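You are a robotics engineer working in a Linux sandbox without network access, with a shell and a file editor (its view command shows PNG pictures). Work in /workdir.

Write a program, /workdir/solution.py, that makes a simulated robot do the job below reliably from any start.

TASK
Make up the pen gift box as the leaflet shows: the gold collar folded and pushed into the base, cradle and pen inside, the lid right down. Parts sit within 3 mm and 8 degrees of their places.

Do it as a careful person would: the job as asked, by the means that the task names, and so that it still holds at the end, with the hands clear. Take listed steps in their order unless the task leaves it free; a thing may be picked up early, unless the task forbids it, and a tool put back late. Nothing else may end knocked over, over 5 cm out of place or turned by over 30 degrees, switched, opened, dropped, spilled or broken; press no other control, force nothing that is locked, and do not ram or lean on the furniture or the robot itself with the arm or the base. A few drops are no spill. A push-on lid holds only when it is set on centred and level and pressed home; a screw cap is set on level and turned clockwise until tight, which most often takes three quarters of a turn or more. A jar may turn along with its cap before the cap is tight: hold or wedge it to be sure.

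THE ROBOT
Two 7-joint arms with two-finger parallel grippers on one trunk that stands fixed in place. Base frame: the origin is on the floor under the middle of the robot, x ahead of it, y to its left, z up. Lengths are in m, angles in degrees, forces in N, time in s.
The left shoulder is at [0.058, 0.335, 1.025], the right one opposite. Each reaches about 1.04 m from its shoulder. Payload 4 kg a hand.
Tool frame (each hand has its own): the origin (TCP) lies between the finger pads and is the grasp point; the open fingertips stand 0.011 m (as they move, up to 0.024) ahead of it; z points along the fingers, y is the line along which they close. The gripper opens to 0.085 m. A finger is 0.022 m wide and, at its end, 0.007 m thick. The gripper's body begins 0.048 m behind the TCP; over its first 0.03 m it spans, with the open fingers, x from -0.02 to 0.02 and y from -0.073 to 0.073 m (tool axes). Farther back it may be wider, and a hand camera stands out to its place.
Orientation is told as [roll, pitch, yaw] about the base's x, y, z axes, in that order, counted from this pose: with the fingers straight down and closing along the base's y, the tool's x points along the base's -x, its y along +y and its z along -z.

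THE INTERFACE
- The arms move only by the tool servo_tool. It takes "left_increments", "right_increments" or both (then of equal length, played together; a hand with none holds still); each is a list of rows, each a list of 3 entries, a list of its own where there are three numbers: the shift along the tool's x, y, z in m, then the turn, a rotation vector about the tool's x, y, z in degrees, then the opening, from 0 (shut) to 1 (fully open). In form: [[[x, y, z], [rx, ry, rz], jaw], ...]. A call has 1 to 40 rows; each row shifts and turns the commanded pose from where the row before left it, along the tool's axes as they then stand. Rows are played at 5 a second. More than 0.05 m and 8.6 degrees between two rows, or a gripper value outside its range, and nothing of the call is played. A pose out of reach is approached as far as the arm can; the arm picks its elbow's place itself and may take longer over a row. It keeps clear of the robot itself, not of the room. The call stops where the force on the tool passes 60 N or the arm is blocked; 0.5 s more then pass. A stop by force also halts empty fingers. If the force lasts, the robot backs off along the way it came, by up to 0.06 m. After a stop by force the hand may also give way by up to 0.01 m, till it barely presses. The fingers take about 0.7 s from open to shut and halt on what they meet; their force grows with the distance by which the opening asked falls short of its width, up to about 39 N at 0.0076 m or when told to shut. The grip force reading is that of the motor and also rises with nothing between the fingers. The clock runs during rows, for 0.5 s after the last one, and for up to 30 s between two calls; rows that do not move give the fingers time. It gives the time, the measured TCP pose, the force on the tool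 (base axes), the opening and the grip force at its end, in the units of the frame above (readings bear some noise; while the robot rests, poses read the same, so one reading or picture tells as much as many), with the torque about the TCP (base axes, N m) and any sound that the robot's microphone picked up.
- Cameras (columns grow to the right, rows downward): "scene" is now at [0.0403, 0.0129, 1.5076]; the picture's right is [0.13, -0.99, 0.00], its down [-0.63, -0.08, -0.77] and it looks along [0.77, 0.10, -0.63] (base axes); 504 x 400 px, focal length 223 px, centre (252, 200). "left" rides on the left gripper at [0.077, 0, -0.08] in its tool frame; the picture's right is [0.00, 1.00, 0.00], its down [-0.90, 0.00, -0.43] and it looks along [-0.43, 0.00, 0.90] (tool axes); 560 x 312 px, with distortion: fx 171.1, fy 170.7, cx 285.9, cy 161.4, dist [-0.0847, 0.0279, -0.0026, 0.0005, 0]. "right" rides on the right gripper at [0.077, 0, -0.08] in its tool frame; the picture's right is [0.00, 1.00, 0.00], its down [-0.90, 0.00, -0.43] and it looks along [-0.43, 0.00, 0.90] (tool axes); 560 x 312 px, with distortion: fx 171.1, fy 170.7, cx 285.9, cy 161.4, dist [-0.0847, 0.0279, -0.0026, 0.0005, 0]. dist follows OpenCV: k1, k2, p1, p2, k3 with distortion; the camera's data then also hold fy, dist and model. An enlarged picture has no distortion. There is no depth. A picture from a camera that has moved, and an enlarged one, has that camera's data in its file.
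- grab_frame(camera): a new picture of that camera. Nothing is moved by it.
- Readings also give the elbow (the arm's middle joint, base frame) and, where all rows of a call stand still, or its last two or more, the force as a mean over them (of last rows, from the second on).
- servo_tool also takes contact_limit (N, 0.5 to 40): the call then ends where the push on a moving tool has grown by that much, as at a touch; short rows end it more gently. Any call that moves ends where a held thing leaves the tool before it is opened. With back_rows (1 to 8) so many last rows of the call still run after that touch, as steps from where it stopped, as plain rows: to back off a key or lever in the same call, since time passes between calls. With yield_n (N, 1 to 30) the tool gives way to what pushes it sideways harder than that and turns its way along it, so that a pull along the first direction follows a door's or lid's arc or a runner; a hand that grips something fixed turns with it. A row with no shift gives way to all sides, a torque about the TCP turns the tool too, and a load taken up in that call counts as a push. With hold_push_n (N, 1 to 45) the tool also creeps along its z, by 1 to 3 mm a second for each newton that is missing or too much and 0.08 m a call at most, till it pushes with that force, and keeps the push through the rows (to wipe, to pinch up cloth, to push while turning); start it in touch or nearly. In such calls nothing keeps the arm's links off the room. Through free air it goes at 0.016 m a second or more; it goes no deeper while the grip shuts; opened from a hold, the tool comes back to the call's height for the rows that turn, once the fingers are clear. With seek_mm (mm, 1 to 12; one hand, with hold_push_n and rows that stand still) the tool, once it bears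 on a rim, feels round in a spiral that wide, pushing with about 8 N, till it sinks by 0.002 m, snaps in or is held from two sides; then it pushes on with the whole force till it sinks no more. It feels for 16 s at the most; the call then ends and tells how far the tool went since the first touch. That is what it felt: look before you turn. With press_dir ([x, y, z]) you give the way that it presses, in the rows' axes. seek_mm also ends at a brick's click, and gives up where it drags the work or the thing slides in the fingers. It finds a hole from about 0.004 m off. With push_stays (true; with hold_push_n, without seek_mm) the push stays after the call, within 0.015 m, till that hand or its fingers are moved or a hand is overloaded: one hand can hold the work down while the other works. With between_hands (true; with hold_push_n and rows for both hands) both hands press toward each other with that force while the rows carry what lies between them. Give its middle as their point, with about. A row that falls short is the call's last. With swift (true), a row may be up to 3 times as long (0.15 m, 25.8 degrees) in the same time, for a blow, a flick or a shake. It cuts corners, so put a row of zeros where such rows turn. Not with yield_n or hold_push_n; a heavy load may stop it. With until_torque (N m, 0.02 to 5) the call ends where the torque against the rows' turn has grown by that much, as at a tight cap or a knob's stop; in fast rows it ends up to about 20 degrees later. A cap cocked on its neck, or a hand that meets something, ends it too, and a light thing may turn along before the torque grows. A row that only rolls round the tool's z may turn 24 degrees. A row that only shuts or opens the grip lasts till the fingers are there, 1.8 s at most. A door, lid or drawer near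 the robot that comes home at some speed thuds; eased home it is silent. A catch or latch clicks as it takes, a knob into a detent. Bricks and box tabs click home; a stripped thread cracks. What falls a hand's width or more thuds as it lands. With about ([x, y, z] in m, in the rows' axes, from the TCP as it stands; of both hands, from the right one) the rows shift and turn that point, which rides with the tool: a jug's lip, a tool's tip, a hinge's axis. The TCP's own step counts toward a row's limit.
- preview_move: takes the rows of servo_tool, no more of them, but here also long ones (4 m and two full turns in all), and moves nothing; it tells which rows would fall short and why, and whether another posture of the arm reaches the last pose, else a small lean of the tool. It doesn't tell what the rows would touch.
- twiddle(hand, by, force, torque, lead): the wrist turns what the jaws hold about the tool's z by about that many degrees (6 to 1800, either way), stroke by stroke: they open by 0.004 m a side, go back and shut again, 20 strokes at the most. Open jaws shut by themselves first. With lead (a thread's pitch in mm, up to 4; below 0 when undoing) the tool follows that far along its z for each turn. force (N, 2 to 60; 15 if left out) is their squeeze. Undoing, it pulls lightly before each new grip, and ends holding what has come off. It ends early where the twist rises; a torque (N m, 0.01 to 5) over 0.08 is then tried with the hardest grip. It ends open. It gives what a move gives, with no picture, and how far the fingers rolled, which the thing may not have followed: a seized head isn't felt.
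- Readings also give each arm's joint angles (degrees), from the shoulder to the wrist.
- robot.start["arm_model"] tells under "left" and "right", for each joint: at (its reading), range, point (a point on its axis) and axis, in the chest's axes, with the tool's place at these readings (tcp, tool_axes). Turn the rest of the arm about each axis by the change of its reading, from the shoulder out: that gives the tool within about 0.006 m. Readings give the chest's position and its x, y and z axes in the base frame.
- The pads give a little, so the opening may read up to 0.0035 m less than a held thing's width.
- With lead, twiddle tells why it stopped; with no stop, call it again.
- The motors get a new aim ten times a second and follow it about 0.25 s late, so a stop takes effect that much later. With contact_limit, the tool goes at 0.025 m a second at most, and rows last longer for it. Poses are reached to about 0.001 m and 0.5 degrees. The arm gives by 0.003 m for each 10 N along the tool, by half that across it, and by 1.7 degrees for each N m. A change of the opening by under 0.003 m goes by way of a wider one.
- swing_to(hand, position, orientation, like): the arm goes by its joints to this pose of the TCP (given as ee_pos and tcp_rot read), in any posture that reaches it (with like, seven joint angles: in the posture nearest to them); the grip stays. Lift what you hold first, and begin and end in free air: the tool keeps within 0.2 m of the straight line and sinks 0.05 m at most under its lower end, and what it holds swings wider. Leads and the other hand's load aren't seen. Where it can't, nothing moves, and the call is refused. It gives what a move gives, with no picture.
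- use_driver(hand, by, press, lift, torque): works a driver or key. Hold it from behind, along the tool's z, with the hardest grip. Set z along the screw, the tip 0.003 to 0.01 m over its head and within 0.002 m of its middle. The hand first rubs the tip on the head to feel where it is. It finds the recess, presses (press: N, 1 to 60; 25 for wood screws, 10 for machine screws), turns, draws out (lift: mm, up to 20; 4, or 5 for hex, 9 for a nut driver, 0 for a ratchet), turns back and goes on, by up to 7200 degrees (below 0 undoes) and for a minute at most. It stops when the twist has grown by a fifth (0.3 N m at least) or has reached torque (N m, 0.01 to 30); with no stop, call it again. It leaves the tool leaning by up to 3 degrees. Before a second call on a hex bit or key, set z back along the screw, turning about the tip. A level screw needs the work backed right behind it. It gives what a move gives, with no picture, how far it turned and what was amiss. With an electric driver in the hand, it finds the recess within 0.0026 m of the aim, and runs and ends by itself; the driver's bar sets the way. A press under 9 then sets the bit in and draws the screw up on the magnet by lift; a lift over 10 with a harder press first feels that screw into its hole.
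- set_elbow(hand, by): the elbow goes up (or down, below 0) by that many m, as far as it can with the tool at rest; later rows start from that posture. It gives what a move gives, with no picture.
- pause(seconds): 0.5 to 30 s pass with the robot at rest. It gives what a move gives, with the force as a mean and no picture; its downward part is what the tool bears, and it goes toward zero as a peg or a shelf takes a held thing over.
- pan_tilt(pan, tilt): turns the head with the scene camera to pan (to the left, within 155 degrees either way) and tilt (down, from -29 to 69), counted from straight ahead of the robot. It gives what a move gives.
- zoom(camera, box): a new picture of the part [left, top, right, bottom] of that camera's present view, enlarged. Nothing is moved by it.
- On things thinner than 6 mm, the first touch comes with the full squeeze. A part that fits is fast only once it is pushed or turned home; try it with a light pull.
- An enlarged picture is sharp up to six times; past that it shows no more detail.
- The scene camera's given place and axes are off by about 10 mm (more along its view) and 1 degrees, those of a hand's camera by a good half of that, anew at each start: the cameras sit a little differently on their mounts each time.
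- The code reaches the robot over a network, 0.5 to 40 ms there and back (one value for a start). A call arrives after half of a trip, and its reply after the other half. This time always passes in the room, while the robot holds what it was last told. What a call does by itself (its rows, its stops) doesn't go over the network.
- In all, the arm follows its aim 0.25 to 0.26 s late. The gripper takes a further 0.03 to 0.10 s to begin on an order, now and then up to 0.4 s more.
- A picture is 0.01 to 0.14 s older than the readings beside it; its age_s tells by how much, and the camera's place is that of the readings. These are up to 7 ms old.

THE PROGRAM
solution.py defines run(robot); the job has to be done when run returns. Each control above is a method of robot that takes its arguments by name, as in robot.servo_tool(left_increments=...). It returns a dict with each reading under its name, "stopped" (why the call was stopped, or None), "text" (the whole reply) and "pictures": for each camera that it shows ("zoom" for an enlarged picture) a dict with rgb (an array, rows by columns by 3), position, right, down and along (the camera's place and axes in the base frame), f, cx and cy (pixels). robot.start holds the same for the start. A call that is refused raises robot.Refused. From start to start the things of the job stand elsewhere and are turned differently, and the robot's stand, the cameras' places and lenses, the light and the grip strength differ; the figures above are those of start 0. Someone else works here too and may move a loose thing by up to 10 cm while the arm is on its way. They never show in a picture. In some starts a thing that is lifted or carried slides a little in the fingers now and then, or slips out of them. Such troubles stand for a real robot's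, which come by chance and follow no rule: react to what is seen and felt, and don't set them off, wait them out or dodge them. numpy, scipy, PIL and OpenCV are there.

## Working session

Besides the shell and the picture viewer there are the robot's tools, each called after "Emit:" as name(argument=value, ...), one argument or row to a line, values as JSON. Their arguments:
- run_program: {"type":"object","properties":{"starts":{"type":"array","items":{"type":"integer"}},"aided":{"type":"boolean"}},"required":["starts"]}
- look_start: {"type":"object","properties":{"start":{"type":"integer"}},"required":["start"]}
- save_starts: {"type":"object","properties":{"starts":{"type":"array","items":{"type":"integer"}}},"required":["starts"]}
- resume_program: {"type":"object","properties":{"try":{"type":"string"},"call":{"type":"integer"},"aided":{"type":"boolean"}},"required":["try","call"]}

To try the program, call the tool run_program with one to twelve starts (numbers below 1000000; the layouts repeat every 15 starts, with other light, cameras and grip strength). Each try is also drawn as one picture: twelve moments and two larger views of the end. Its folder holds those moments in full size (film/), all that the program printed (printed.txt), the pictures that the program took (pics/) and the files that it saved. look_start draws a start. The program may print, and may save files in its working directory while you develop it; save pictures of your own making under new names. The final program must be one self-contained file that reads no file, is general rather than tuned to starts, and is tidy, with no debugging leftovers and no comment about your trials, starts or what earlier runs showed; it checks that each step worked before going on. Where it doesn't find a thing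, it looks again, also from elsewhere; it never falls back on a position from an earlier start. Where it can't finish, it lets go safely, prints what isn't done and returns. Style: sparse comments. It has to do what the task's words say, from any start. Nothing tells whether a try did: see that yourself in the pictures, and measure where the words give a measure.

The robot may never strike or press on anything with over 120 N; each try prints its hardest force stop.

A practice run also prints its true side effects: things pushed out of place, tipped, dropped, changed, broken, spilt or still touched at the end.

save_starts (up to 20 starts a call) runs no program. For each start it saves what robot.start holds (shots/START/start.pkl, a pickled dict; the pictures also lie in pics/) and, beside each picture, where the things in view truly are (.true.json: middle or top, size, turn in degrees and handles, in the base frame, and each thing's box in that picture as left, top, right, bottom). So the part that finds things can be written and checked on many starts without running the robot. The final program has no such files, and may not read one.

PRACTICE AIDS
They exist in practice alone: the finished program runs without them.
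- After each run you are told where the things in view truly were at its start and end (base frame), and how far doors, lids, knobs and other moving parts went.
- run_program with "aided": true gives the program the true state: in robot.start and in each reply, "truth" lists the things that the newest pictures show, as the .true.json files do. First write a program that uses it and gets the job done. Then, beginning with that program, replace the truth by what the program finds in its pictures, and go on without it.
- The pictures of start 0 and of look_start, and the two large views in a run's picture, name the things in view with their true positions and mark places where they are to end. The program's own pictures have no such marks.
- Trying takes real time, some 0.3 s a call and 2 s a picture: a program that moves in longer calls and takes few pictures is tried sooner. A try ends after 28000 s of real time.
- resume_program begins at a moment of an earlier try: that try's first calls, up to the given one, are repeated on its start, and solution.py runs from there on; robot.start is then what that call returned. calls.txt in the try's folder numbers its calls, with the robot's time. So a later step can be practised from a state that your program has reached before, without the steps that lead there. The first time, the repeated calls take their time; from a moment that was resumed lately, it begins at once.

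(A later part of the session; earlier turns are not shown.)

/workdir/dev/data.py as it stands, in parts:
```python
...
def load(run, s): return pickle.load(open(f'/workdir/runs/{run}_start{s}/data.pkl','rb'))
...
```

Emit:
run_program(
  starts=[150,151,152,153,154,155,156,157,158,159,160,161],
  aided=true,
)

```text
start 150: the program ran to its end; ended at 670 s after 500 calls; force stops 0; side effects: none; picture: runs/062_start150/film.png
truly, at the start (base frame, m): pen box base middle [0.802, 0.118, 0.752], turned 177.0 degrees; gold card collar middle [0.627, 0.102, 0.753], turned -102.0 degrees; velvet pen cradle middle [0.744, 0.383, 0.751], turned 143.0 degrees; lacquer pen middle [0.565, -0.086, 0.746], turned 129.0 degrees; pen box lid middle [0.849, -0.25, 0.75], turned 36.0 degrees; gold card collar left wall middle [0.648, 0.198, 0.753], turned to -0.0 degrees (shut 90.0, open 0.0); pen rest middle [0.65, -0.2, 0.745], turned -90.0 degrees; gold card collar front wall middle [0.586, 0.111, 0.753], turned to -0.0 degrees (shut 90.0, open 0.0); gold card collar right wall middle [0.605, 0.006, 0.753], turned to -0.0 degrees (shut 90.0, open 0.0); gold card collar back wall middle [0.668, 0.093, 0.753], turned to -0.0 degrees (shut 90.0, open 0.0)
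truly, at the end (base frame, m): pen box base middle [0.589, 0.285, 0.752], turned 60.0 degrees; gold card collar middle [0.589, 0.285, 0.744], turned -120.0 degrees; velvet pen cradle middle [0.589, 0.285, 0.755], turned -120.0 degrees; lacquer pen middle [0.589, 0.285, 0.767], turned 60.0 degrees; pen box lid middle [0.588, 0.284, 0.774], turned 60.0 degrees; gold card collar left wall middle [0.63, 0.356, 0.76], turned to 91.9 degrees (shut 90.0, open 0.0); gold card collar front wall middle [0.567, 0.298, 0.76], turned to 88.2 degrees (shut 90.0, open 0.0); gold card collar back wall middle [0.611, 0.272, 0.76], turned to 89.8 degrees (shut 90.0, open 0.0); gold card collar right wall middle [0.548, 0.213, 0.76], turned to 86.9 degrees (shut 90.0, open 0.0); pen rest middle [0.65, -0.2, 0.745], turned -90.0 degrees
truly, parts that move: gold card collar left wall turns from 90 (shut) to 0 (open) degrees: -0 at the start, -4.6 to 92.1 on the way, 91.9 at the end; gold card collar front wall turns from 90 (shut) to 0 (open) degrees: -0 at the start, -0 to 88.3 on the way, 88.2 at the end; gold card collar right wall turns from 90 (shut) to 0 (open) degrees: -0 at the start, -3.7 to 97.2 on the way, 86.9 at the end; gold card collar back wall turns from 90 (shut) to 0 (open) degrees: -0 at the start, -0.4 to 90 on the way, 89.8 at the end
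The gift box is made up.

start 151: the program ran to its end; ended at 665 s after 510 calls; force stops 0; side effects: none; picture: runs/062_start151/film.png
truly, at the start (base frame, m): pen box base middle [0.817, 0.106, 0.752], turned 122.0 degrees; gold card collar middle [0.658, 0.16, 0.753], turned -80.0 degrees; velvet pen cradle middle [0.771, 0.315, 0.751], turned -175.0 degrees; lacquer pen middle [0.764, -0.237, 0.746], turned -12.0 degrees; pen box lid middle [0.715, -0.032, 0.75], turned 177.0 degrees; gold card collar left wall middle [0.641, 0.258, 0.753], turned to -0.0 degrees (shut 90.0, open 0.0); gold card collar front wall middle [0.617, 0.153, 0.753], turned to -0.0 degrees (shut 90.0, open 0.0); gold card collar back wall middle [0.699, 0.168, 0.753], turned to -0.0 degrees (shut 90.0, open 0.0); pen rest middle [0.65, -0.2, 0.745], turned -90.0 degrees; gold card collar right wall middle [0.675, 0.063, 0.753], turned to -0.0 degrees (shut 90.0, open 0.0)
truly, at the end (base frame, m): pen box base middle [0.564, -0.151, 0.752], turned 91.0 degrees; gold card collar middle [0.563, -0.151, 0.744], turned -89.0 degrees; velvet pen cradle middle [0.563, -0.151, 0.755], turned -90.0 degrees; lacquer pen middle [0.564, -0.148, 0.768], turned 90.0 degrees; pen box lid middle [0.564, -0.151, 0.774], turned -89.0 degrees; gold card collar right wall middle [0.564, -0.233, 0.76], turned to 89.3 degrees (shut 90.0, open 0.0); gold card collar front wall middle [0.538, -0.151, 0.76], turned to 89.3 degrees (shut 90.0, open 0.0); pen rest middle [0.65, -0.2, 0.745], turned -90.0 degrees; gold card collar back wall middle [0.589, -0.151, 0.76], turned to 88.6 degrees (shut 90.0, open 0.0)
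truly, parts that move: gold card collar left wall turns from 90 (shut) to 0 (open) degrees: -0 at the start, -4.2 to 95.5 on the way, 88.8 at the end; gold card collar front wall turns from 90 (shut) to 0 (open) degrees: -0 at the start, -0 to 90.8 on the way, 89.3 at the end; gold card collar back wall turns from 90 (shut) to 0 (open) degrees: -0 at the start, -0.2 to 89.1 on the way, 88.6 at the end; gold card collar right wall turns from 90 (shut) to 0 (open) degrees: -0 at the start, -4.3 to 90.5 on the way, 89.3 at the end
The gift box is made up.

start 152: the program ran to its end; ended at 669 s after 509 calls; force stops 0; side effects: none; picture: runs/062_start152/film.png
truly, at the start (base frame, m): pen box base middle [0.856, 0.149, 0.752], turned 171.0 degrees; gold card collar middle [0.664, 0.11, 0.753], turned -88.0 degrees; velvet pen cradle middle [0.762, 0.315, 0.751], turned -126.0 degrees; lacquer pen middle [0.657, -0.12, 0.746], turned -118.0 degrees; pen box lid middle [0.848, -0.008, 0.75], turned 45.0 degrees; gold card collar left wall middle [0.661, 0.209, 0.753], turned to -0.0 degrees (shut 90.0, open 0.0); gold card collar front wall middle [0.623, 0.109, 0.753], turned to -0.0 degrees (shut 90.0, open 0.0); gold card collar back wall middle [0.706, 0.112, 0.753], turned to -0.0 degrees (shut 90.0, open 0.0); pen rest middle [0.7, -0.15, 0.745], turned -90.0 degrees; gold card collar right wall middle [0.668, 0.012, 0.753], turned to -0.0 degrees (shut 90.0, open 0.0)
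truly, at the end (base frame, m): pen box base middle [0.62, -0.016, 0.752], turned 105.0 degrees; gold card collar middle [0.62, -0.016, 0.744], turned -75.0 degrees; velvet pen cradle middle [0.62, -0.016, 0.755], turned 105.0 degrees; lacquer pen middle [0.62, -0.016, 0.767], turned -75.0 degrees; pen box lid middle [0.619, -0.016, 0.774], turned 105.0 degrees
truly, parts that move: gold card collar left wall turns from 90 (shut) to 0 (open) degrees: -0 at the start, -3.7 to 96.9 on the way, 88.9 at the end; gold card collar front wall turns from 90 (shut) to 0 (open) degrees: -0 at the start, -0 to 90 on the way, 88.2 at the end; gold card collar back wall turns from 90 (shut) to 0 (open) degrees: -0 at the start, -0.6 to 90.4 on the way, 89.7 at the end; gold card collar right wall turns from 90 (shut) to 0 (open) degrees: -0 at the start, -4.7 to 89.3 on the way, 89.2 at the end
The gift box is made up.

start 153: the program ran to its end; ended at 656 s after 494 calls; force stops 0; side effects: none; picture: runs/062_start153/film.png
truly, at the start (base frame, m): pen box base middle [0.832, 0.013, 0.752], turned 120.0 degrees; gold card collar middle [0.684, -0.04, 0.753], turned -106.0 degrees; velvet pen cradle middle [0.768, 0.298, 0.751], turned 122.0 degrees; lacquer pen middle [0.568, -0.2, 0.751], turned -85.0 degrees; pen box lid middle [0.787, -0.297, 0.75], turned 130.0 degrees; gold card collar left wall middle [0.711, 0.055, 0.753], turned to -0.0 degrees (shut 90.0, open 0.0); pen rest middle [0.568, -0.2, 0.745], turned -85.0 degrees; gold card collar front wall middle [0.644, -0.028, 0.753], turned to -0.0 degrees (shut 90.0, open 0.0); gold card collar right wall middle [0.656, -0.134, 0.753], turned to -0.0 degrees (shut 90.0, open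 0.0); gold card collar back wall middle [0.724, -0.051, 0.753], turned to -0.0 degrees (shut 90.0, open 0.0)
truly, at the end (base frame, m): pen box base middle [0.59, 0.253, 0.752], turned -105.0 degrees; gold card collar middle [0.591, 0.254, 0.744], turned -105.0 degrees; velvet pen cradle middle [0.591, 0.253, 0.755], turned 75.0 degrees; lacquer pen middle [0.591, 0.253, 0.767], turned -105.0 degrees; pen box lid middle [0.59, 0.252, 0.774], turned -105.0 degrees; gold card collar left wall middle [0.612, 0.332, 0.76], turned to 93.0 degrees (shut 90.0, open 0.0); gold card collar front wall middle [0.566, 0.261, 0.76], turned to 88.7 degrees (shut 90.0, open 0.0); gold card collar back wall middle [0.615, 0.247, 0.76], turned to 89.3 degrees (shut 90.0, open 0.0); pen rest middle [0.571, -0.199, 0.745], turned -85.0 degrees; gold card collar right wall middle [0.568, 0.174, 0.76], turned to 86.7 degrees (shut 90.0, open 0.0)
truly, parts that move: gold card collar left wall turns from 90 (shut) to 0 (open) degrees: -0 at the start, -4.4 to 93.2 on the way, 93 at the end; gold card collar front wall turns from 90 (shut) to 0 (open) degrees: -0 at the start, -0 to 89.1 on the way, 88.7 at the end; gold card collar right wall turns from 90 (shut) to 0 (open) degrees: -0 at the start, -3.9 to 96.2 on the way, 86.7 at the end; gold card collar back wall turns from 90 (shut) to 0 (open) degrees: -0 at the start, -1.1 to 89.7 on the way, 89.3 at the end
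The gift box is made up.

start 154: the program ran to its end; ended at 661 s after 505 calls; force stops 0; side effects: none; picture: runs/062_start154/film.png
truly, at the start (base frame, m): pen box base middle [0.816, 0.15, 0.752], turned -13.0 degrees; gold card collar middle [0.65, 0.148, 0.753], turned -86.0 degrees; velvet pen cradle middle [0.737, 0.35, 0.751], turned -135.0 degrees; lacquer pen middle [0.628, -0.245, 0.746], turned -38.0 degrees; pen box lid middle [0.781, -0.044, 0.75], turned 50.0 degrees; gold card collar left wall middle [0.642, 0.246, 0.753], turned to -0.0 degrees (shut 90.0, open 0.0); gold card collar front wall middle [0.608, 0.144, 0.753], turned to -0.0 degrees (shut 90.0, open 0.0); gold card collar back wall middle [0.691, 0.151, 0.753], turned to -0.0 degrees (shut 90.0, open 0.0); gold card collar right wall middle [0.657, 0.049, 0.753], turned to -0.0 degrees (shut 90.0, open 0.0); pen rest middle [0.63, -0.132, 0.745], turned -104.0 degrees
truly, at the end (base frame, m): pen box base middle [0.576, -0.045, 0.752], turned -106.0 degrees; gold card collar middle [0.576, -0.044, 0.744], turned -106.0 degrees; velvet pen cradle middle [0.577, -0.044, 0.755], turned 74.0 degrees; lacquer pen middle [0.577, -0.044, 0.767], turned 74.0 degrees; pen box lid middle [0.576, -0.045, 0.774], turned 74.0 degrees
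truly, parts that move: gold card collar left wall turns from 90 (shut) to 0 (open) degrees: -0 at the start, -3.7 to 100.3 on the way, 90.1 at the end; gold card collar front wall turns from 90 (shut) to 0 (open) degrees: -0 at the start, -0 to 89.5 on the way, 89.4 at the end; gold card collar back wall turns from 90 (shut) to 0 (open) degrees: -0 at the start, -0.3 to 90.3 on the way, 88.6 at the end; gold card collar right wall turns from 90 (shut) to 0 (open) degrees: -0 at the start, -4.8 to 89.6 on the way, 88.1 at the end
The gift box is made up.

start 155: the program ran to its end; ended at 1475 s after 1025 calls; force stops 0; side effects: none; picture: runs/062_start155/film.png
truly, at the start (base frame, m): pen box base middle [0.812, 0.073, 0.752], turned -173.0 degrees; gold card collar middle [0.641, 0.072, 0.753], turned -89.0 degrees; velvet pen cradle middle [0.723, 0.323, 0.751], turned -127.0 degrees; lacquer pen middle [0.542, -0.189, 0.746], turned 88.0 degrees; pen box lid middle [0.835, -0.244, 0.75], turned 94.0 degrees; gold card collar left wall middle [0.64, 0.171, 0.753], turned to -0.0 degrees (shut 90.0, open 0.0); pen rest middle [0.618, -0.127, 0.745], turned -78.0 degrees; gold card collar front wall middle [0.599, 0.072, 0.753], turned to -0.0 degrees (shut 90.0, open 0.0); gold card collar right wall middle [0.642, -0.026, 0.753], turned to -0.0 degrees (shut 90.0, open 0.0); gold card collar back wall middle [0.683, 0.073, 0.753], turned to -0.0 degrees (shut 90.0, open 0.0)
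truly, at the end (base frame, m): pen box base middle [0.611, 0.272, 0.752], turned 60.0 degrees; gold card collar middle [0.612, 0.272, 0.744], turned -120.0 degrees; velvet pen cradle middle [0.612, 0.272, 0.755], turned -120.0 degrees; lacquer pen middle [0.613, 0.274, 0.767], turned 60.0 degrees; pen box lid middle [0.611, 0.272, 0.774], turned 60.0 degrees; gold card collar front wall middle [0.589, 0.285, 0.76], turned to 88.4 degrees (shut 90.0, open 0.0); gold card collar left wall middle [0.653, 0.343, 0.76], turned to 89.6 degrees (shut 90.0, open 0.0); gold card collar back wall middle [0.634, 0.259, 0.76], turned to 89.5 degrees (shut 90.0, open 0.0); gold card collar right wall middle [0.57, 0.201, 0.76], turned to 88.6 degrees (shut 90.0, open 0.0)
truly, parts that move: gold card collar left wall turns from 90 (shut) to 0 (open) degrees: -0 at the start, -3.8 to 99.9 on the way, 89.6 at the end; gold card collar front wall turns from 90 (shut) to 0 (open) degrees: -0 at the start, -0 to 89.9 on the way, 88.4 at the end; gold card collar right wall turns from 90 (shut) to 0 (open) degrees: -0 at the start, -4.4 to 89.7 on the way, 88.6 at the end; gold card collar back wall turns from 90 (shut) to 0 (open) degrees: -0 at the start, -0 to 89.7 on the way, 89.5 at the end
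collar: the collar does not sit squarely on the base
collar: left hand out of reach, approached as far as the arm can
collar: left hand out of reach, approached as far as the arm can
collar: left hand out of reach, approached as far as the arm can
collar: left hand out of reach, approached as far as the arm can
collar: left hand out of reach, approached as far as the arm can
collar: left hand out of reach, approached as far as the arm can
The gift box is made up.

start 156: the program ran to its end; ended at 657 s after 494 calls; force stops 0; side effects: none; picture: runs/062_start156/film.png
truly, at the start (base frame, m): pen box base middle [0.826, 0.268, 0.752], turned -91.0 degrees; gold card collar middle [0.607, 0.186, 0.753], turned -80.0 degrees; velvet pen cradle middle [0.702, 0.377, 0.751], turned -85.0 degrees; lacquer pen middle [0.584, -0.06, 0.746], turned -105.0 degrees; pen box lid middle [0.726, 0.076, 0.75], turned -84.0 degrees; gold card collar left wall middle [0.59, 0.284, 0.753], turned to -0.0 degrees (shut 90.0, open 0.0); gold card collar front wall middle [0.565, 0.179, 0.753], turned to -0.0 degrees (shut 90.0, open 0.0); gold card collar back wall middle [0.648, 0.194, 0.753], turned to -0.0 degrees (shut 90.0, open 0.0); pen rest middle [0.65, -0.1, 0.745], turned -90.0 degrees; gold card collar right wall middle [0.623, 0.089, 0.753], turned to -0.0 degrees (shut 90.0, open 0.0)
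truly, at the end (base frame, m): pen box base middle [0.564, -0.033, 0.752], turned -89.0 degrees; gold card collar middle [0.564, -0.033, 0.744], turned -89.0 degrees; velvet pen cradle middle [0.565, -0.033, 0.755], turned -89.0 degrees; lacquer pen middle [0.565, -0.033, 0.767], turned -89.0 degrees; pen box lid middle [0.564, -0.033, 0.774], turned -89.0 degrees; wooden block middle [0.607, 0.186, 0.746], turned -80.0 degrees
truly, parts that move: gold card collar left wall turns from 90 (shut) to 0 (open) degrees: -0 at the start, -4.2 to 97.5 on the way, 88.4 at the end; gold card collar front wall turns from 90 (shut) to 0 (open) degrees: -0 at the start, -0 to 90 on the way, 89.9 at the end; gold card collar back wall turns from 90 (shut) to 0 (open) degrees: -0 at the start, -0 to 88.5 on the way, 88.1 at the end; gold card collar right wall turns from 90 (shut) to 0 (open) degrees: -0 at the start, -5.1 to 91.2 on the way, 89.8 at the end
The gift box is made up.

start 157: the program ran to its end; ended at 660 s after 496 calls; force stops 0; side effects: none; picture: runs/062_start157/film.png
truly, at the start (base frame, m): pen box base middle [0.783, 0.039, 0.752], turned -86.0 degrees; gold card collar middle [0.637, -0.064, 0.753], turned -80.0 degrees; velvet pen cradle middle [0.756, 0.229, 0.751], turned -119.0 degrees; lacquer pen middle [0.594, -0.321, 0.749], turned -17.0 degrees; pen box lid middle [0.843, -0.19, 0.75], turned -99.0 degrees; gold card collar right wall middle [0.655, -0.161, 0.753], turned to -0.0 degrees (shut 90.0, open 0.0); gold card collar front wall middle [0.596, -0.071, 0.753], turned to -0.0 degrees (shut 90.0, open 0.0); gold card collar left wall middle [0.62, 0.033, 0.753], turned to -0.0 degrees (shut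 90.0, open 0.0); pen rest middle [0.634, -0.32, 0.745], turned -82.0 degrees; gold card collar back wall middle [0.679, -0.056, 0.753], turned to -0.0 degrees (shut 90.0, open 0.0)
truly, at the end (base frame, m): pen box base middle [0.572, 0.165, 0.752], turned -91.0 degrees; gold card collar middle [0.573, 0.166, 0.744], turned -91.0 degrees; velvet pen cradle middle [0.572, 0.165, 0.755], turned 89.0 degrees; lacquer pen middle [0.572, 0.165, 0.767], turned 89.0 degrees; pen box lid middle [0.572, 0.165, 0.774], turned -91.0 degrees; pen rest middle [0.634, -0.32, 0.745], turned -82.0 degrees; gold card collar left wall middle [0.574, 0.248, 0.76], turned to 91.3 degrees (shut 90.0, open 0.0); gold card collar front wall middle [0.547, 0.166, 0.76], turned to 88.1 degrees (shut 90.0, open 0.0); gold card collar back wall middle [0.598, 0.166, 0.76], turned to 89.8 degrees (shut 90.0, open 0.0)
truly, parts that move: gold card collar right wall turns from 90 (shut) to 0 (open) degrees: -0 at the start, -4.6 to 88 on the way, 87.3 at the end; gold card collar front wall turns from 90 (shut) to 0 (open) degrees: -0 at the start, -0 to 89.7 on the way, 88.1 at the end; gold card collar left wall turns from 90 (shut) to 0 (open) degrees: -0 at the start, -3.7 to 96.6 on the way, 91.3 at the end; gold card collar back wall turns from 90 (shut) to 0 (open) degrees: -0 at the start, -0 to 90.4 on the way, 89.8 at the end
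The gift box is made up.

start 158: the program ran to its end; ended at 662 s after 505 calls; force stops 0; side effects: none; picture: runs/062_start158/film.png
truly, at the start (base frame, m): pen box base middle [0.752, -0.098, 0.752], turned -95.0 degrees; gold card collar middle [0.636, -0.107, 0.753], turned -99.0 degrees; velvet pen cradle middle [0.67, 0.209, 0.751], turned -86.0 degrees; lacquer pen middle [0.71, -0.32, 0.746], turned 76.0 degrees; pen box lid middle [0.821, -0.39, 0.75], turned 94.0 degrees; gold card collar left wall middle [0.651, -0.009, 0.753], turned to -0.0 degrees (shut 90.0, open 0.0); gold card collar front wall middle [0.595, -0.101, 0.753], turned to -0.0 degrees (shut 90.0, open 0.0); gold card collar back wall middle [0.677, -0.113, 0.753], turned to -0.0 degrees (shut 90.0, open 0.0); gold card collar right wall middle [0.621, -0.205, 0.753], turned to -0.0 degrees (shut 90.0, open 0.0); pen rest middle [0.65, -0.3, 0.745], turned -90.0 degrees
truly, at the end (base frame, m): pen box base middle [0.586, 0.107, 0.752], turned -91.0 degrees; gold card collar middle [0.586, 0.107, 0.744], turned -91.0 degrees; velvet pen cradle middle [0.586, 0.106, 0.755], turned 90.0 degrees; lacquer pen middle [0.586, 0.106, 0.767], turned 90.0 degrees; pen box lid middle [0.586, 0.106, 0.774], turned -91.0 degrees; pen rest middle [0.65, -0.3, 0.745], turned -90.0 degrees; gold card collar left wall middle [0.587, 0.189, 0.76], turned to 91.6 degrees (shut 90.0, open 0.0)
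truly, parts that move: gold card collar left wall turns from 90 (shut) to 0 (open) degrees: -0 at the start, -4.5 to 91.8 on the way, 91.6 at the end; gold card collar front wall turns from 90 (shut) to 0 (open) degrees: -0 at the start, -0 to 89.7 on the way, 88.3 at the end; gold card collar back wall turns from 90 (shut) to 0 (open) degrees: -0 at the start, -0.3 to 89.8 on the way, 89.6 at the end; gold card collar right wall turns from 90 (shut) to 0 (open) degrees: -0 at the start, -4.1 to 96.1 on the way, 87.1 at the end
The gift box is made up.

start 159: the program ran to its end; ended at 668 s after 504 calls; force stops 0; side effects: none; picture: runs/062_start159/film.png
truly, at the start (base frame, m): pen box base middle [0.82, -0.001, 0.752], turned 59.0 degrees; gold card collar middle [0.665, 0.096, 0.753], turned -103.0 degrees; velvet pen cradle middle [0.786, 0.313, 0.751], turned 30.0 degrees; lacquer pen middle [0.609, -0.125, 0.75], turned -170.0 degrees; pen box lid middle [0.781, -0.239, 0.75], turned 72.0 degrees; pen rest middle [0.635, -0.108, 0.745], turned -91.0 degrees; gold card collar front wall middle [0.624, 0.106, 0.753], turned to -0.0 degrees (shut 90.0, open 0.0); gold card collar left wall middle [0.688, 0.192, 0.753], turned to -0.0 degrees (shut 90.0, open 0.0); gold card collar right wall middle [0.642, 0.0, 0.753], turned to -0.0 degrees (shut 90.0, open 0.0); gold card collar back wall middle [0.706, 0.086, 0.753], turned to -0.0 degrees (shut 90.0, open 0.0)
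truly, at the end (base frame, m): pen box base middle [0.578, 0.242, 0.752], turned 76.0 degrees; gold card collar middle [0.579, 0.242, 0.744], turned -104.0 degrees; velvet pen cradle middle [0.578, 0.243, 0.755], turned -104.0 degrees; lacquer pen middle [0.578, 0.243, 0.767], turned -104.0 degrees; pen box lid middle [0.578, 0.241, 0.774], turned 76.0 degrees; gold card collar left wall middle [0.598, 0.322, 0.76], turned to 92.0 degrees (shut 90.0, open 0.0); gold card collar front wall middle [0.554, 0.248, 0.76], turned to 88.7 degrees (shut 90.0, open 0.0); gold card collar back wall middle [0.603, 0.236, 0.76], turned to 89.3 degrees (shut 90.0, open 0.0); gold card collar right wall middle [0.559, 0.162, 0.76], turned to 86.8 degrees (shut 90.0, open 0.0)
truly, parts that move: gold card collar front wall turns from 90 (shut) to 0 (open) degrees: -0 at the start, -0 to 89.5 on the way, 88.7 at the end; gold card collar left wall turns from 90 (shut) to 0 (open) degrees: -0 at the start, -4.8 to 93.4 on the way, 92 at the end; gold card collar right wall turns from 90 (shut) to 0 (open) degrees: -0 at the start, -4.1 to 96.1 on the way, 86.8 at the end; gold card collar back wall turns from 90 (shut) to 0 (open) degrees: -0 at the start, -1.1 to 89.6 on the way, 89.3 at the end
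The gift box is made up.

start 160: the program ran to its end; ended at 648 s after 503 calls; force stops 0; side effects: none; picture: runs/062_start160/film.png
truly, at the start (base frame, m): pen box base middle [0.839, 0.035, 0.752], turned 93.0 degrees; gold card collar middle [0.667, 0.004, 0.753], turned -80.0 degrees; velvet pen cradle middle [0.628, 0.212, 0.751], turned 38.0 degrees; lacquer pen middle [0.608, -0.293, 0.746], turned -47.0 degrees; pen box lid middle [0.788, -0.258, 0.75], turned 150.0 degrees; pen rest middle [0.65, -0.2, 0.745], turned -90.0 degrees; gold card collar left wall middle [0.65, 0.101, 0.753], turned to -0.0 degrees (shut 90.0, open 0.0); gold card collar right wall middle [0.685, -0.093, 0.753], turned to -0.0 degrees (shut 90.0, open 0.0); gold card collar front wall middle [0.626, -0.004, 0.753], turned to -0.0 degrees (shut 90.0, open 0.0)
truly, at the end (base frame, m): pen box base middle [0.566, -0.166, 0.752], turned 90.0 degrees; gold card collar middle [0.567, -0.166, 0.744], turned -90.0 degrees; velvet pen cradle middle [0.567, -0.166, 0.755], turned -90.0 degrees; lacquer pen middle [0.567, -0.167, 0.767], turned 90.0 degrees; pen box lid middle [0.567, -0.166, 0.774], turned -90.0 degrees; gold card collar right wall middle [0.566, -0.248, 0.76], turned to 89.2 degrees (shut 90.0, open 0.0); gold card collar front wall middle [0.541, -0.166, 0.76], turned to 88.9 degrees (shut 90.0, open 0.0); gold card collar back wall middle [0.592, -0.166, 0.76], turned to 89.1 degrees (shut 90.0, open 0.0); pen rest middle [0.65, -0.2, 0.745], turned -90.0 degrees
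truly, parts that move: gold card collar left wall turns from 90 (shut) to 0 (open) degrees: -0 at the start, -3.6 to 96.7 on the way, 89 at the end; gold card collar right wall turns from 90 (shut) to 0 (open) degrees: -0 at the start, -4.8 to 89.5 on the way, 89.2 at the end; gold card collar front wall turns from 90 (shut) to 0 (open) degrees: -0 at the start, -0 to 89 on the way, 88.9 at the end; gold card collar back wall turns from 90 (shut) to 0 (open) degrees: -0 at the start, -0 to 89.7 on the way, 89.1 at the end
The gift box is made up.

start 161: the program ran to its end; ended at 694 s after 525 calls; force stops 0; side effects: none; picture: runs/062_start161/film.png
truly, at the start (base frame, m): pen box base middle [0.81, 0.165, 0.752], turned 12.0 degrees; gold card collar middle [0.626, 0.116, 0.753], turned -110.0 degrees; velvet pen cradle middle [0.741, 0.269, 0.751], turned -179.0 degrees; lacquer pen middle [0.623, -0.018, 0.746], turned 10.0 degrees; pen box lid middle [0.759, -0.013, 0.75], turned 76.0 degrees; pen rest middle [0.65, -0.15, 0.745], turned -90.0 degrees; gold card collar right wall middle [0.593, 0.023, 0.753], turned to -0.0 degrees (shut 90.0, open 0.0); gold card collar front wall middle [0.586, 0.13, 0.753], turned to -0.0 degrees (shut 90.0, open 0.0); gold card collar back wall middle [0.665, 0.102, 0.753], turned to -0.0 degrees (shut 90.0, open 0.0); gold card collar left wall middle [0.659, 0.209, 0.753], turned to -0.0 degrees (shut 90.0, open 0.0)
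truly, at the end (base frame, m): pen box base middle [0.574, -0.107, 0.752], turned -90.0 degrees; gold card collar middle [0.574, -0.107, 0.744], turned -90.0 degrees; velvet pen cradle middle [0.574, -0.107, 0.755], turned 90.0 degrees; lacquer pen middle [0.574, -0.106, 0.767], turned 90.0 degrees; pen box lid middle [0.574, -0.107, 0.774], turned 90.0 degrees; gold card collar right wall middle [0.574, -0.189, 0.76], turned to 90.1 degrees (shut 90.0, open 0.0)
truly, parts that move: gold card collar right wall turns from 90 (shut) to 0 (open) degrees: -0 at the start, -4.7 to 90.5 on the way, 90.1 at the end; gold card collar front wall turns from 90 (shut) to 0 (open) degrees: -0 at the start, -0 to 88.8 on the way, 88.2 at the end; gold card collar back wall turns from 90 (shut) to 0 (open) degrees: -0 at the start, -0.4 to 90.1 on the way, 89.7 at the end; gold card collar left wall turns from 90 (shut) to 0 (open) degrees: -0 at the start, -3.6 to 96.1 on the way, 88.1 at the end
cradle: the cradle has slipped out
The gift box is made up.
```

```bash
cd /workdir; L=runs/062_start151/log.txt; awk '/===== pen/,/===== lid/' $L | grep -v " ease " | cut -c1-200; grep "DONE lid" $L | cut -c1-300; awk '/===== lid/,/DONE lid/' $L | grep "MOVED\|SLIDE\|LANDED\|lid p"
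```

```text
[398 543s] ===== pen
[399 543s] #76 rest  scene [ 648.5 -202.2  740.7] tilt [0. 0.]  m [0.97] err [-1.5 -2.2  0.7] yaw -1.1
[399 543s] #77 rest  scene [1006.3  490.7  740.7] tilt [-0.  0.]  m [0.52] err [356.3 690.7   0.7] yaw -0.2
[399 543s] stands 0.8969 [ 1.12 -0.42  0.  ] -0.1676 green 0.57561636
[402 550s] #78 pen  left [580.2  23.4 740.5] tilt [-0.  0.] [-0.2] m [0.96] err [ 0.2 -0.6  0.5] yaw -0.3
[405 552s] #79 pen  left [579.8  23.5 741.2] tilt [0.7 0. ] [-0.1] m [0.88 0.89] err [-0.2 -0.6  1.2] yaw 0.0
[405 552s] grip pen 1.2028 gap 0.026 tilt 3.2762 at [ 1.23  0.   24.11] None
[411 559s] grasp left pen width 0.0119 force 21.5 [ 0.8  0.3 -0.6] [-0.27  1.46  0.45]
[414 562s] #80 pen held left [579.6  23.7 800.1] tilt [ 0.8 -0.2] [-0.2] m [0.94] err [ 0.6 -0.4  2.1] yaw -0.3
[417 564s] stands 0.9467 [ 1.18 -0.16  0.  ] -0.1557 green 0.8141608
[418 564s] #81 pen held left [ 564.  -149.5  800.1] tilt [-0.5 -0.2] [0.2] m [0.84 0.95] err [-0.1 -1.5  1.1] yaw 0.1
[421 567s] stands 0.9289 [ 1.05 -0.14  0.  ] -0.062 green 0.8104971
[422 567s] #82 pen held left [ 564.4 -148.8  789.2] tilt [-0.1 -0.2] [0.2] m [0.82 0.94] err [ 0.4 -0.8  1.2] yaw 0.0
[426 571s] poised pen [ 2. -0. 30.] yaw 0 tilt 56
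[431 575s] pen down [1.16 1.58 0.58] [0.  0.4 0.2] pen[0.565, -0.148, 0.773] y91.0 t56 cradle[0.564, -0.151, 0.755] y-89.0 t0
[439 584s] #83 box  left [ 564.4 -150.6  740.7] tilt [-0. -0.] [87.6 87.3 87.8 88.2 -0.   0. ] m [0.93] err [0.4 0.4 0.7] yaw -0.4
[442 588s] #84 box  left [ 564.3 -150.6  740.6] tilt [-0. -0.] [87.5 87.4 87.6 88.1 -0.  -0.2] m [0.92 0.94] err [0.3 0.4 0.6] yaw -0.4
[442 588s] #85 cradle packed left [ 563.7 -150.9  744.9] tilt [-0.1 -0. ]  m [0.8  0.86] err [-0.3  0.1  0.9] yaw 0.1
[442 588s] #86 pen packed left [ 564.6 -148.   761.6] tilt [1.1 0. ] [0.3] m [0.97 1.  ] err [ 0.6 -0.1 -0.4] yaw -0.5
[447 597s] aim 0.9488 [-0.    0.4  -0.24 -0.03  0.   -0.04]
[447 597s] DONE pen base[0.564, -0.151, 0.752] y91.0 t0 collar[0.564, -0.151, 0.744] y-89.0 t0 cradle[0.564, -0.151, 0.755] y-90.0 t0 pen[0.564, -0.148, 0.768] y90.0 t47 lid[0.817, -0.207, 0.75] y-133
[447 597s] ===== lid
[510 665s] DONE lid base[0.564, -0.151, 0.752] y91.0 t0 collar[0.563, -0.151, 0.744] y-89.0 t0 cradle[0.563, -0.151, 0.755] y-90.0 t0 pen[0.564, -0.148, 0.768] y90.0 t48 lid[0.564, -0.151, 0.774] y-89.0 t0
[487 635s] lid push -0.0007 [-0.2  0.2  1.2] [ 0.05 -0.03 -0.03]
[497 650s] lid press -0.0015 [-2.  -0.7 14.8] [-0.08  0.08 -0.01]
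```

```bash
cd /workdir; L=runs/062_start155/log.txt; grep -n "SETBACK\|on rim\|SHUFFLED\|NOTE\|SLIDE\|MOVED" $L | cut -c1-260 | head -30
```

```text
22:[64 104s] MOVED pen box lid [0.835, -0.244, 0.75] 94.0 -> [0.78, -0.188, 0.75] 96.0 tilt 0 hand 0.06 _run_module_as_main>_run_code>approach>travel
23:[65 105s] MOVED pen box lid [0.78, -0.188, 0.75] 96.0 -> [0.773, -0.181, 0.75] 96.0 tilt 0 hand 0.10 approach>sight>picture>rest
49:[147 210s] SHUFFLED base[0.802, 0.196, 0.752] y-126.0 t0 collar[0.641, 0.072, 0.753] y-89.0 t0 cradle[0.753, 0.34, 0.751] y90.0 t0 pen[0.545, -0.189, 0.746] y88.0 t140 lid[0.712, -0.159, 0.75] y72.0 t0
96:[305 445s] on rim 0.0036 2.8891 base[0.609, 0.27, 0.752] y60.0 t0 collar[0.611, 0.269, 0.763] y-121.0 t3
97:[305 445s] SETBACK the collar does not sit squarely on the base at work:1793 > collar_step:1630 > press_collar:1610
102:[321 474s] SLIDE gold card collar [ -0.7 -19.1  56.1] -> [  0.1 -21.7  53.8] tilt 7 z 0.755 w 0.0014 prepare>shift_tray>put_back>lower
103:[322 475s] SLIDE gold card collar [  0.1 -21.7  53.8] -> [  0.1 -23.3  51. ] tilt 15 z 0.757 w 0.0014 shift_tray>put_back>lower>move
113:[361 535s] SLIDE gold card collar [ -0.6 -65.7  87.9] -> [ -1.5 -65.2  90.6] tilt 2 z 0.827 w 0.0016 _run_code>collar_step>set_tray>carry_tray
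120:[379 548s] NOTE left hand out of reach, approached as far as the arm can row 4 (row 4: joint 4, 6 at its end (1 is at the shoulder); short by 0.013 m and 0.0 degrees) _run_code>collar_step>set_tray>release_tray
121:[379 548s] SETBACK left hand out of reach, approached as far as the arm can at work:1793 > collar_step:1629 > set_tray:1585 > release_tray:1568 > play:304
139:[451 656s] NOTE left hand out of reach, approached as far as the arm can row 2 (row 2: joint 4, 6 at its end (1 is at the shoulder); short by 0.007 m and 0.0 degrees) _run_code>collar_step>set_tray>release_tray
140:[451 656s] SETBACK left hand out of reach, approached as far as the arm can at work:1793 > collar_step:1629 > set_tray:1585 > release_tray:1568 > play:304
145:[472 692s] SLIDE gold card collar [  1.3 -21.9  55. ] -> [  1.2 -24.   51. ] tilt 20 z 0.758 w 0.0015 shift_tray>put_back>lower>move
155:[511 752s] SLIDE gold card collar [  1.  -65.   89.5] -> [ -1.7 -65.   90.4] tilt 1 z 0.828 w 0.0016 _run_code>collar_step>set_tray>carry_tray
160:[524 770s] NOTE left hand out of reach, approached as far as the arm can row 3 (row 3: joint 4, 6 at its end (1 is at the shoulder); short by 0.008 m and 1.0 degrees) _run_code>collar_step>set_tray>release_tray
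161:[524 770s] SETBACK left hand out of reach, approached as far as the arm can at work:1793 > collar_step:1629 > set_tray:1585 > release_tray:1568 > play:304
166:[543 808s] SLIDE gold card collar [ -0.8 -19.8  56.5] -> [ -0.7 -21.8  53.5] tilt 9 z 0.755 w 0.0015 prepare>shift_tray>put_back>lower
167:[545 809s] SLIDE gold card collar [ -0.9 -22.8  52.1] -> [ -0.8 -24.5  48.5] tilt 22 z 0.758 w 0.0015 shift_tray>put_back>lower>move
177:[586 870s] NOTE left hand out of reach, approached as far as the arm can row 10 (row 10: joint 6 at its end (1 is at the shoulder); short by 0.005 m and 1.0 degrees) _run_code>collar_step>set_tray>carry_tray
178:[587 871s] SLIDE gold card collar [ -2.3 -60.5  93.9] -> [  1.7 -58.9  91.3] tilt 3 z 0.794 w 0.0015 _run_code>collar_step>set_tray>carry_tray
183:[599 888s] NOTE left hand out of reach, approached as far as the arm can row 3 (row 3: joint 4, 6 at its end (1 is at the shoulder); short by 0.013 m and 1.0 degrees) _run_code>collar_step>set_tray>release_tray
184:[599 888s] SETBACK left hand out of reach, approached as far as the arm can at work:1793 > collar_step:1629 > set_tray:1585 > release_tray:1568 > play:304
189:[619 927s] SLIDE gold card collar [ -0.3 -19.6  59.7] -> [ -0.3 -21.1  57. ] tilt 9 z 0.755 w 0.0016 prepare>shift_tray>put_back>lower
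204:[673 999s] NOTE left hand out of reach, approached as far as the arm can row 2 (row 2: joint 4, 6 at its end (1 is at the shoulder); short by 0.005 m and 0.0 degrees) _run_code>collar_step>set_tray>release_tray
205:[673 999s] SETBACK left hand out of reach, approached as far as the arm can at work:1793 > collar_step:1629 > set_tray:1585 > release_tray:1568 > play:304
210:[693 1037s] SLIDE gold card collar [ -0.8 -20.   57.7] -> [ -0.6 -22.5  53.3] tilt 13 z 0.756 w 0.0014 prepare>shift_tray>put_back>lower
220:[732 1095s] SLIDE gold card collar [ -1.3 -61.5  93.3] -> [ -2.  -61.6  96.6] tilt 1 z 0.825 w 0.0018 _run_code>collar_step>set_tray>carry_tray
225:[745 1108s] NOTE left hand out of reach, approached as far as the arm can row 2 (row 2: joint 4, 6 at its end (1 is at the shoulder); short by 0.014 m and 0.0 degrees) _run_code>collar_step>set_tray>release_tray
226:[745 1108s] SETBACK left hand out of reach, approached as far as the arm can at work:1793 > collar_step:1629 > set_tray:1585 > release_tray:1568 > play:304
232:[764 1152s] SLIDE gold card collar [  0.6 -19.5  52.9] -> [  0.2 -24.3  45.6] tilt 22 z 0.757 w 0.0015 prepare>shift_tray>put_back>lower
```

```bash
cd /workdir; L=runs/062_start155/log.txt; sed -n 74,125p $L | grep -v " rest " | cut -c1-210; grep -E "^(2[5-9][0-9]|30[0-5]|3[5-7][0-9]) " runs/062_start155/joints.txt | grep -v "pause\|rest" | awk 'NR%3==0' | cut -c1-190; grep -n "def take_tray" -A32 dev/src/60_job.py | tail -26; python3 - <<'E'
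import pickle
s=pickle.load(open('/workdir/shots/0/start.pkl','rb')); print(s['arm_model']['left']['range'])
E
```

```text
[213 312s] #52 base  left [609.6 270.4 740.1] tilt [0. 0.]  m [1.] err [0.6 0.4 0.1] yaw 0.2
[216 315s] #53 base  left [609.5 270.5 740.1] tilt [-0. -0.]  m [1. 1.] err [0.5 0.5 0.1] yaw 0.2
[221 323s] aim 1.0 [ 0.4   0.37 -0.67 -0.04  0.03  0.04]
[224 327s] #54 collar  left [641.1  72.  751.6] tilt [-0.  -0.4] [ 0.5 -0.1 -0.   0.3] m [1.] err [ 0.1  0.  -0.6] yaw -0.5 walls {'l': 0, 'f': 0, 'r': 0, 'b': 0}
[227 331s] #55 collar  left [641.1  72.1 751.6] tilt [ 0.  -0.3] [ 0.9  0.  -0.   0.8] m [0.99 0.99] err [ 0.1  0.1 -0.6] yaw -0.5 walls {'l': 0, 'f': 0, 'r': 0, 'b': 0}
[227 331s] edge grip -0.944 None left False 0.2734 [  0.    0.  -57.3]
[231 337s] grasp left collar width 0.0473 force 21.5 [-0.2  0.2  1.1] [ 0.72  1.01 -1.18]
[237 345s] #56 collar held left [600.7   1.1 878.9] tilt [3.5 0.1] [ 0.5 -0.2 -3.1 -0. ] m [1.] err [-0.3 -0.9 -0.4] yaw -0.5 walls {'l': -4, 'f': 0, 'r': 0, 'b': 0} t4
[241 348s] #57 collar held left [599.1   0.8 883.8] tilt [ 0.1 -0.1] [ 1.   0.1 -2.9 -0. ] m [1.] err [ 0.1 -0.2 -0.4] yaw -0.1 walls {'l': -4, 'f': 0, 'r': 0, 'b': 0} t0
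[248 357s] pinch right 0.0017 [-0.6 -0.1 -0.1] [-0.1  0.  -1.4]
[253 366s] #58 collar held left [599.3   0.3 884.3] tilt [0.  0.1] [53.3 -0.  -3.1 -0. ] m [1.] err [ 0.3 -0.7  0.1] yaw 0.0 walls {'l': -4, 'f': 53, 'r': -1, 'b': 0} t0
[260 376s] pinch right 0.0015 [-0.3  1.1  0. ] [ 0.2 -0.2 -0.4]
[265 385s] #59 collar held left [599.8  -0.3 884.9] tilt [-0.3  0.3] [53.3 53.7 -2.6 -0. ] m [1.] err [-0.2 -1.3  0.6] yaw 0.3 walls {'l': -3, 'f': 53, 'r': -1, 'b': 53} t0
[272 395s] pinch right 0.0018 [ 0.2  0.5 -0.7] [ 0.3 -1.7  0.3]
[276 398s] #60 collar held left [599.6   0.3 878.6] tilt [-4.4  0.9] [51.9 52.4 -1.1  3.5] m [1.] err [-0.4 -0.7 -0.7] yaw 0.4 walls {'l': -1, 'f': 53, 'r': -4, 'b': 53} t5
[283 411s] pinch left 0.0015 [ 0.3  1.9 -0.8] [ 0.3 -2.5  0.1]
[286 423s] swept [0.2 1.1 0.6] [-1.8 -1.1  0.5]
[290 429s] stands 0.9875 [0.13 0.05 0.  ] 0.1132 green 0.84264445
[292 429s] #61 collar held right [609.7 272.5 788.9] tilt [0.8 0.7] [52.3 52.8 59.6 60.7] m [0.99 1.  ] err [ 0.7  0.4 -0.3] yaw 0.1 walls {'l': 59, 'f': 53, 'r': 61, 'b': 53} t1
[295 431s] stands 0.9412 [0.14 0.1  0.  ] 0.1004 green 0.8206359
[297 431s] #62 collar held right [609.8 270.4 770.1] tilt [ 0.1 -0.2] [52.5 52.5 59.4 60.8] m [0.99 1.  ] err [ 0.8  0.4 -0.2] yaw 0.3 walls {'l': 59, 'f': 53, 'r': 61, 'b': 53} t0
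[305 445s] #63 collar held left [611.8 269.8 762.1] tilt [ 0.4 -2.9] [52.7 52.2 53.  55.1] m [0.99] err [ 0.7  0.8 -0.1] yaw 0.3 walls {'l': 55, 'f': 53, 'r': 56, 'b': 53} t3
[305 445s] on rim 0.0036 2.8891 base[0.609, 0.27, 0.752] y60.0 t0 collar[0.611, 0.269, 0.763] y-121.0 t3
[305 445s] SETBACK the collar does not sit squarely on the base at work:1793 > collar_step:1630 > press_collar:1610
[307 450s] ===== collar
[315 463s] pinch left 0.0014 [-0.2 -0.3  0.2] [ 0.5 -0.5  0.8]
[318 466s] #65 collar held left [611.4 269.  811.5] tilt [ 0.6 -0.3] [49.5 54.  53.  55. ] m [0.99] err [ 0.4 -1.   0.3] yaw 0.3 walls {'l': 54, 'f': 51, 'r': 56, 'b': 53} t1
[321 474s] SLIDE gold card collar [ -0.7 -19.1  56.1] -> [  0.1 -21.7  53.8] tilt 7 z 0.755 w 0.0014 prepare>shift_tray>put_back>lower
[322 475s] SLIDE gold card collar [  0.1 -21.7  53.8] -> [  0.1 -23.3  51. ] tilt 15 z 0.757 w 0.0014 shift_tray>put_back>lower>move
[333 493s] #68 base  left [609.5 270.4 740.2] tilt [ 0. -0.]  m [0.99] err [0.5 0.4 0.2] yaw 0.0
[336 496s] #69 base  left [609.4 270.4 740.2] tilt [ 0. -0.]  m [0.99 1.  ] err [0.4 0.4 0.2] yaw 0.0
[341 503s] aim 1.0 [ 0.23  0.08 -0.53  0.01  0.    0.03]
[344 508s] #70 collar  left [640.1  72.3 751.9] tilt [-0.   0.1] [52.  52.5 52.7 54.6] m [1.] err [ 0.1 -0.7 -0.4] yaw -0.4 walls {'l': 54, 'f': 53, 'r': 56, 'b': 53}
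[347 511s] #71 collar  left [640.   72.5 751.8] tilt [-0.   0.1] [52.1 52.3 52.9 54.3] m [1. 1.] err [ 0.  -0.5 -0.4] yaw -0.4 walls {'l': 54, 'f': 53, 'r': 56, 'b': 53}
[355 525s] pinch left 0.0015 [-0.7 -0.4  0.1] [0.5 0.4 0.3]
[359 530s] pinch right 0.0016 [ 0.4  2.2 -0.1] [ 0.  -3.2  0.2]
[361 535s] SLIDE gold card collar [ -0.6 -65.7  87.9] -> [ -1.5 -65.2  90.6] tilt 2 z 0.827 w 0.0016 _run_code>collar_step>set_tray>carry_tray
[364 537s] stands 0.9744 [0.07 0.05 0.  ] 0.0913 green 0.91483116
[366 537s] #72 collar held right [608.4 272.3 792.1] tilt [-2.   0.1] [52.5 52.5 53.8 51.4] m [0.98 1.  ] err [ 0.4  0.3 -0.2] yaw 0.0 walls {'l': 54, 'f': 53, 'r': 52, 'b': 53} t2
[369 540s] stands 0.9315 [0.03 0.02 0.  ] 0.0745 green 0.85547155
[371 540s] #73 collar held right [610.6 269.3 769.8] tilt [-0. -0.] [52.3 52.6 54.1 51.4] m [0.99 0.99] err [0.6 0.3 0.5] yaw 0.0 walls {'l': 54, 'f': 53, 'r': 52, 'b': 53} t0
[374 542s] stands 0.9275 [0.14 0.21 0.  ] 0.066 green 0.82142615
[376 542s] #74 collar held right [609.3 271.  769.4] tilt [-0.2  0.1] [52.2 52.7 53.9 51.2] m [0.99 0.99] err [0.3 1.  0.2] yaw -0.0 walls {'l': 54, 'f': 53, 'r': 52, 'b': 53} t0
[379 548s] NOTE left hand out of reach, approached as far as the arm can row 4 (row 4: joint 4, 6 at its end (1 is at the shoulder); short by 0.013 m and 0.0 degrees) _run_code>collar_step>set_tray>release_tray
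[379 548s] SETBACK left hand out of reach, approached as far as the arm can at work:1793 > collar_step:1629 > set_tray:1585 > release_tray:1568 > play:304
[384 560s] ===== collar
[392 573s] pinch left 0.0014 [-0.2  0.5  0. ] [-0.5 -0.5 -0.3]
[395 576s] #76 collar held left [609.9 270.  812.7] tilt [-0.   2.1] [49.6 53.8 53.  51.7] m [0.99] err [-0.1 -0.   0.5] yaw -0.1 walls {'l': 50, 'f': 51, 'r': 52, 'b': 53} t1
254 collar_step>fold_collar>crease_wall>move L [ 10  46 -22  70  14  66  59] [599. 105. 894.] R [-30  83 -42  67 -46  72  42] [ 646. -134.  886.]
257 crease_wall>pinch>settle>move            L [ 10  46 -22  70  14  66  59] [599. 105. 894.] R [-30  83 -42  67 -46  73  42] [ 646. -135.  885.]
260 fold_collar>crease_wall>pinch>move       L [ 10  46 -22  70  14  66  59] [599. 105. 894.] R [-26  84 -44  68 -48  68  43] [647. -88. 885.]
263 collar_step>fold_collar>crease_wall>move L [ 10  45 -22  70  14  66  58] [599. 105. 894.] R [-36  86 -56  70 -32  67  94] [ 636. -149.  903.]
268 crease_tabs>pinch>settle>move            L [ 10  45 -22  70  14  66  58] [599. 105. 894.] R [-36  81 -42  76 -44  71  45] [ 600. -160.  886.]
271 fold_collar>crease_tabs>pinch>move       L [ 10  46 -22  70  13  66  58] [599. 105. 894.] R [-33  81 -44  79 -46  66  47] [ 600. -117.  886.]
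274 collar_step>fold_collar>crease_tabs>move L [ 10  43 -22  66  13  71  59] [599. 106. 934.] R [-33  81 -44  79 -46  66  47] [ 600. -117.  886.]
279 collar_step>fold_collar>crease_tabs>raise_elbow L [-19  78  -6  75 -74  98  61] [597. 172. 864.] R [-33  81 -44  79 -46  66  47] [ 600. -117.  886.]
282 fold_collar>crease_tabs>pinch>move       L [-14  77  -8  78 -78  94  63] [600. 116. 871.] R [-33  81 -44  79 -46  66  46] [ 600. -117.  886.]
285 _run_code>collar_step>fold_collar>crease_tabs L [ 44  52  36  56 -18  83 -16] [600.  77. 919.] R [ -5  44 -19  80 -25  56   5] [ 600. -102.  915.]
288 _run_code>collar_step>set_tray>carry_tray L [ -9  69  16  38 -35  98  50] [658. 358. 821.] R [ 43  51   2  79 -27  24 -50] [560. 184. 820.]
299 _run_code>collar_step>set_tray>release_tray L [-10  72  15  37 -35  96  52] [660. 354. 794.] R [ 44  53   3  79 -27  22 -51] [559. 184. 798.]
302 press_collar>presser>park>travel         L [-12  74  14  24 -35 106  48] [672. 376. 838.] R [-17  19   9  93  -3  69  27] [ 450. -501.  999.]
351 collar_step>take_tray>line_up>move       L [-28  65 -48  75   7  52  -3] [638. 202. 818.] R [  3  56 -12  74 -34  50  13] [640. -56. 816.]
354 collar_step>take_tray>pinch>move         L [-26  68 -47  76   7  47  -2] [640. 180. 783.] R [  3  56 -12  74 -34  50  13] [640. -56. 816.]
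357 collar_step>take_tray>pinch>move         L [-26  68 -47  76   7  47  -2] [640. 180. 783.] R [  5  59 -12  72 -34  47  13] [642. -33. 787.]
360 _run_code>collar_step>take_tray>carry_tray L [-26  63 -48  76   5  51  -4] [639. 179. 834.] R [  5  55 -12  71 -33  52  10] [641. -33. 837.]
367 _run_code>collar_step>set_tray>carry_tray L [-21  82 -45  22  17 104  35] [664. 360. 803.] R [ 34  52 -12  89 -47   5 -23] [558. 176. 801.]
378 _run_code>collar_step>set_tray>release_tray L [-22  81 -45  24  17 102  34] [663. 361. 798.] R [ 34  53 -12  89 -47   5 -23] [556. 177. 795.]
293-            if self.tray_reach(tray) > 0 and tray.lean < 6 and not self.crowding(fingers, 'collar', 'support')[1]:
294-                break
295-            self.shift_tray()
296-        else:
297-            raise Setback('the collar does not come within reach of both hands')
298-        for arm in self.arms:
299-            self.line_up(arm, *poses[arm])
300-        for arm in self.arms:
301-            self.pinch(arm, *poses[arm])
302-            arm.origin = tray
303-        del self.things['collar']
304-        return self.carry_tray(tray, tray, 0.05, 0.012)
305-
306-    def see_collar(self, guess, arms, *more_views):
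307-        """Measures the collar in the hands; it may droop from the tab at its +x end."""
308-        views = [*more_views, *[self.picture(arm.name, guess.points(), 0.015) for arm in arms]]
309-        play = (0.004, 0.003, 0.004, 3, 5, 2, 8, 8, 5, 5)
310-        collar = fit(views, guess, play, 0.012)
311-        if collar.match < 0.75:
312-            collar = best_of([collar] + [fit(views, guess.nudged([0, 0, -0.0016 * droop, 0, -droop]), play, 0.02) for droop in (-10, 0, 10, 20)])
313-        DBG.fit('held', views, collar)  #DBG
314-        if collar.match < 0.5:
315-            raise Setback('the collar does not sit in the fingers')
316-        self.bends = collar.form
317-        return collar
318-
[[-175.0, 175.0], [-126.0, 126.0], [-175.0, 175.0], [2.0, 145.0], [-175.0, 175.0], [-117.0, 117.0], [-175.0, 175.0]]
```

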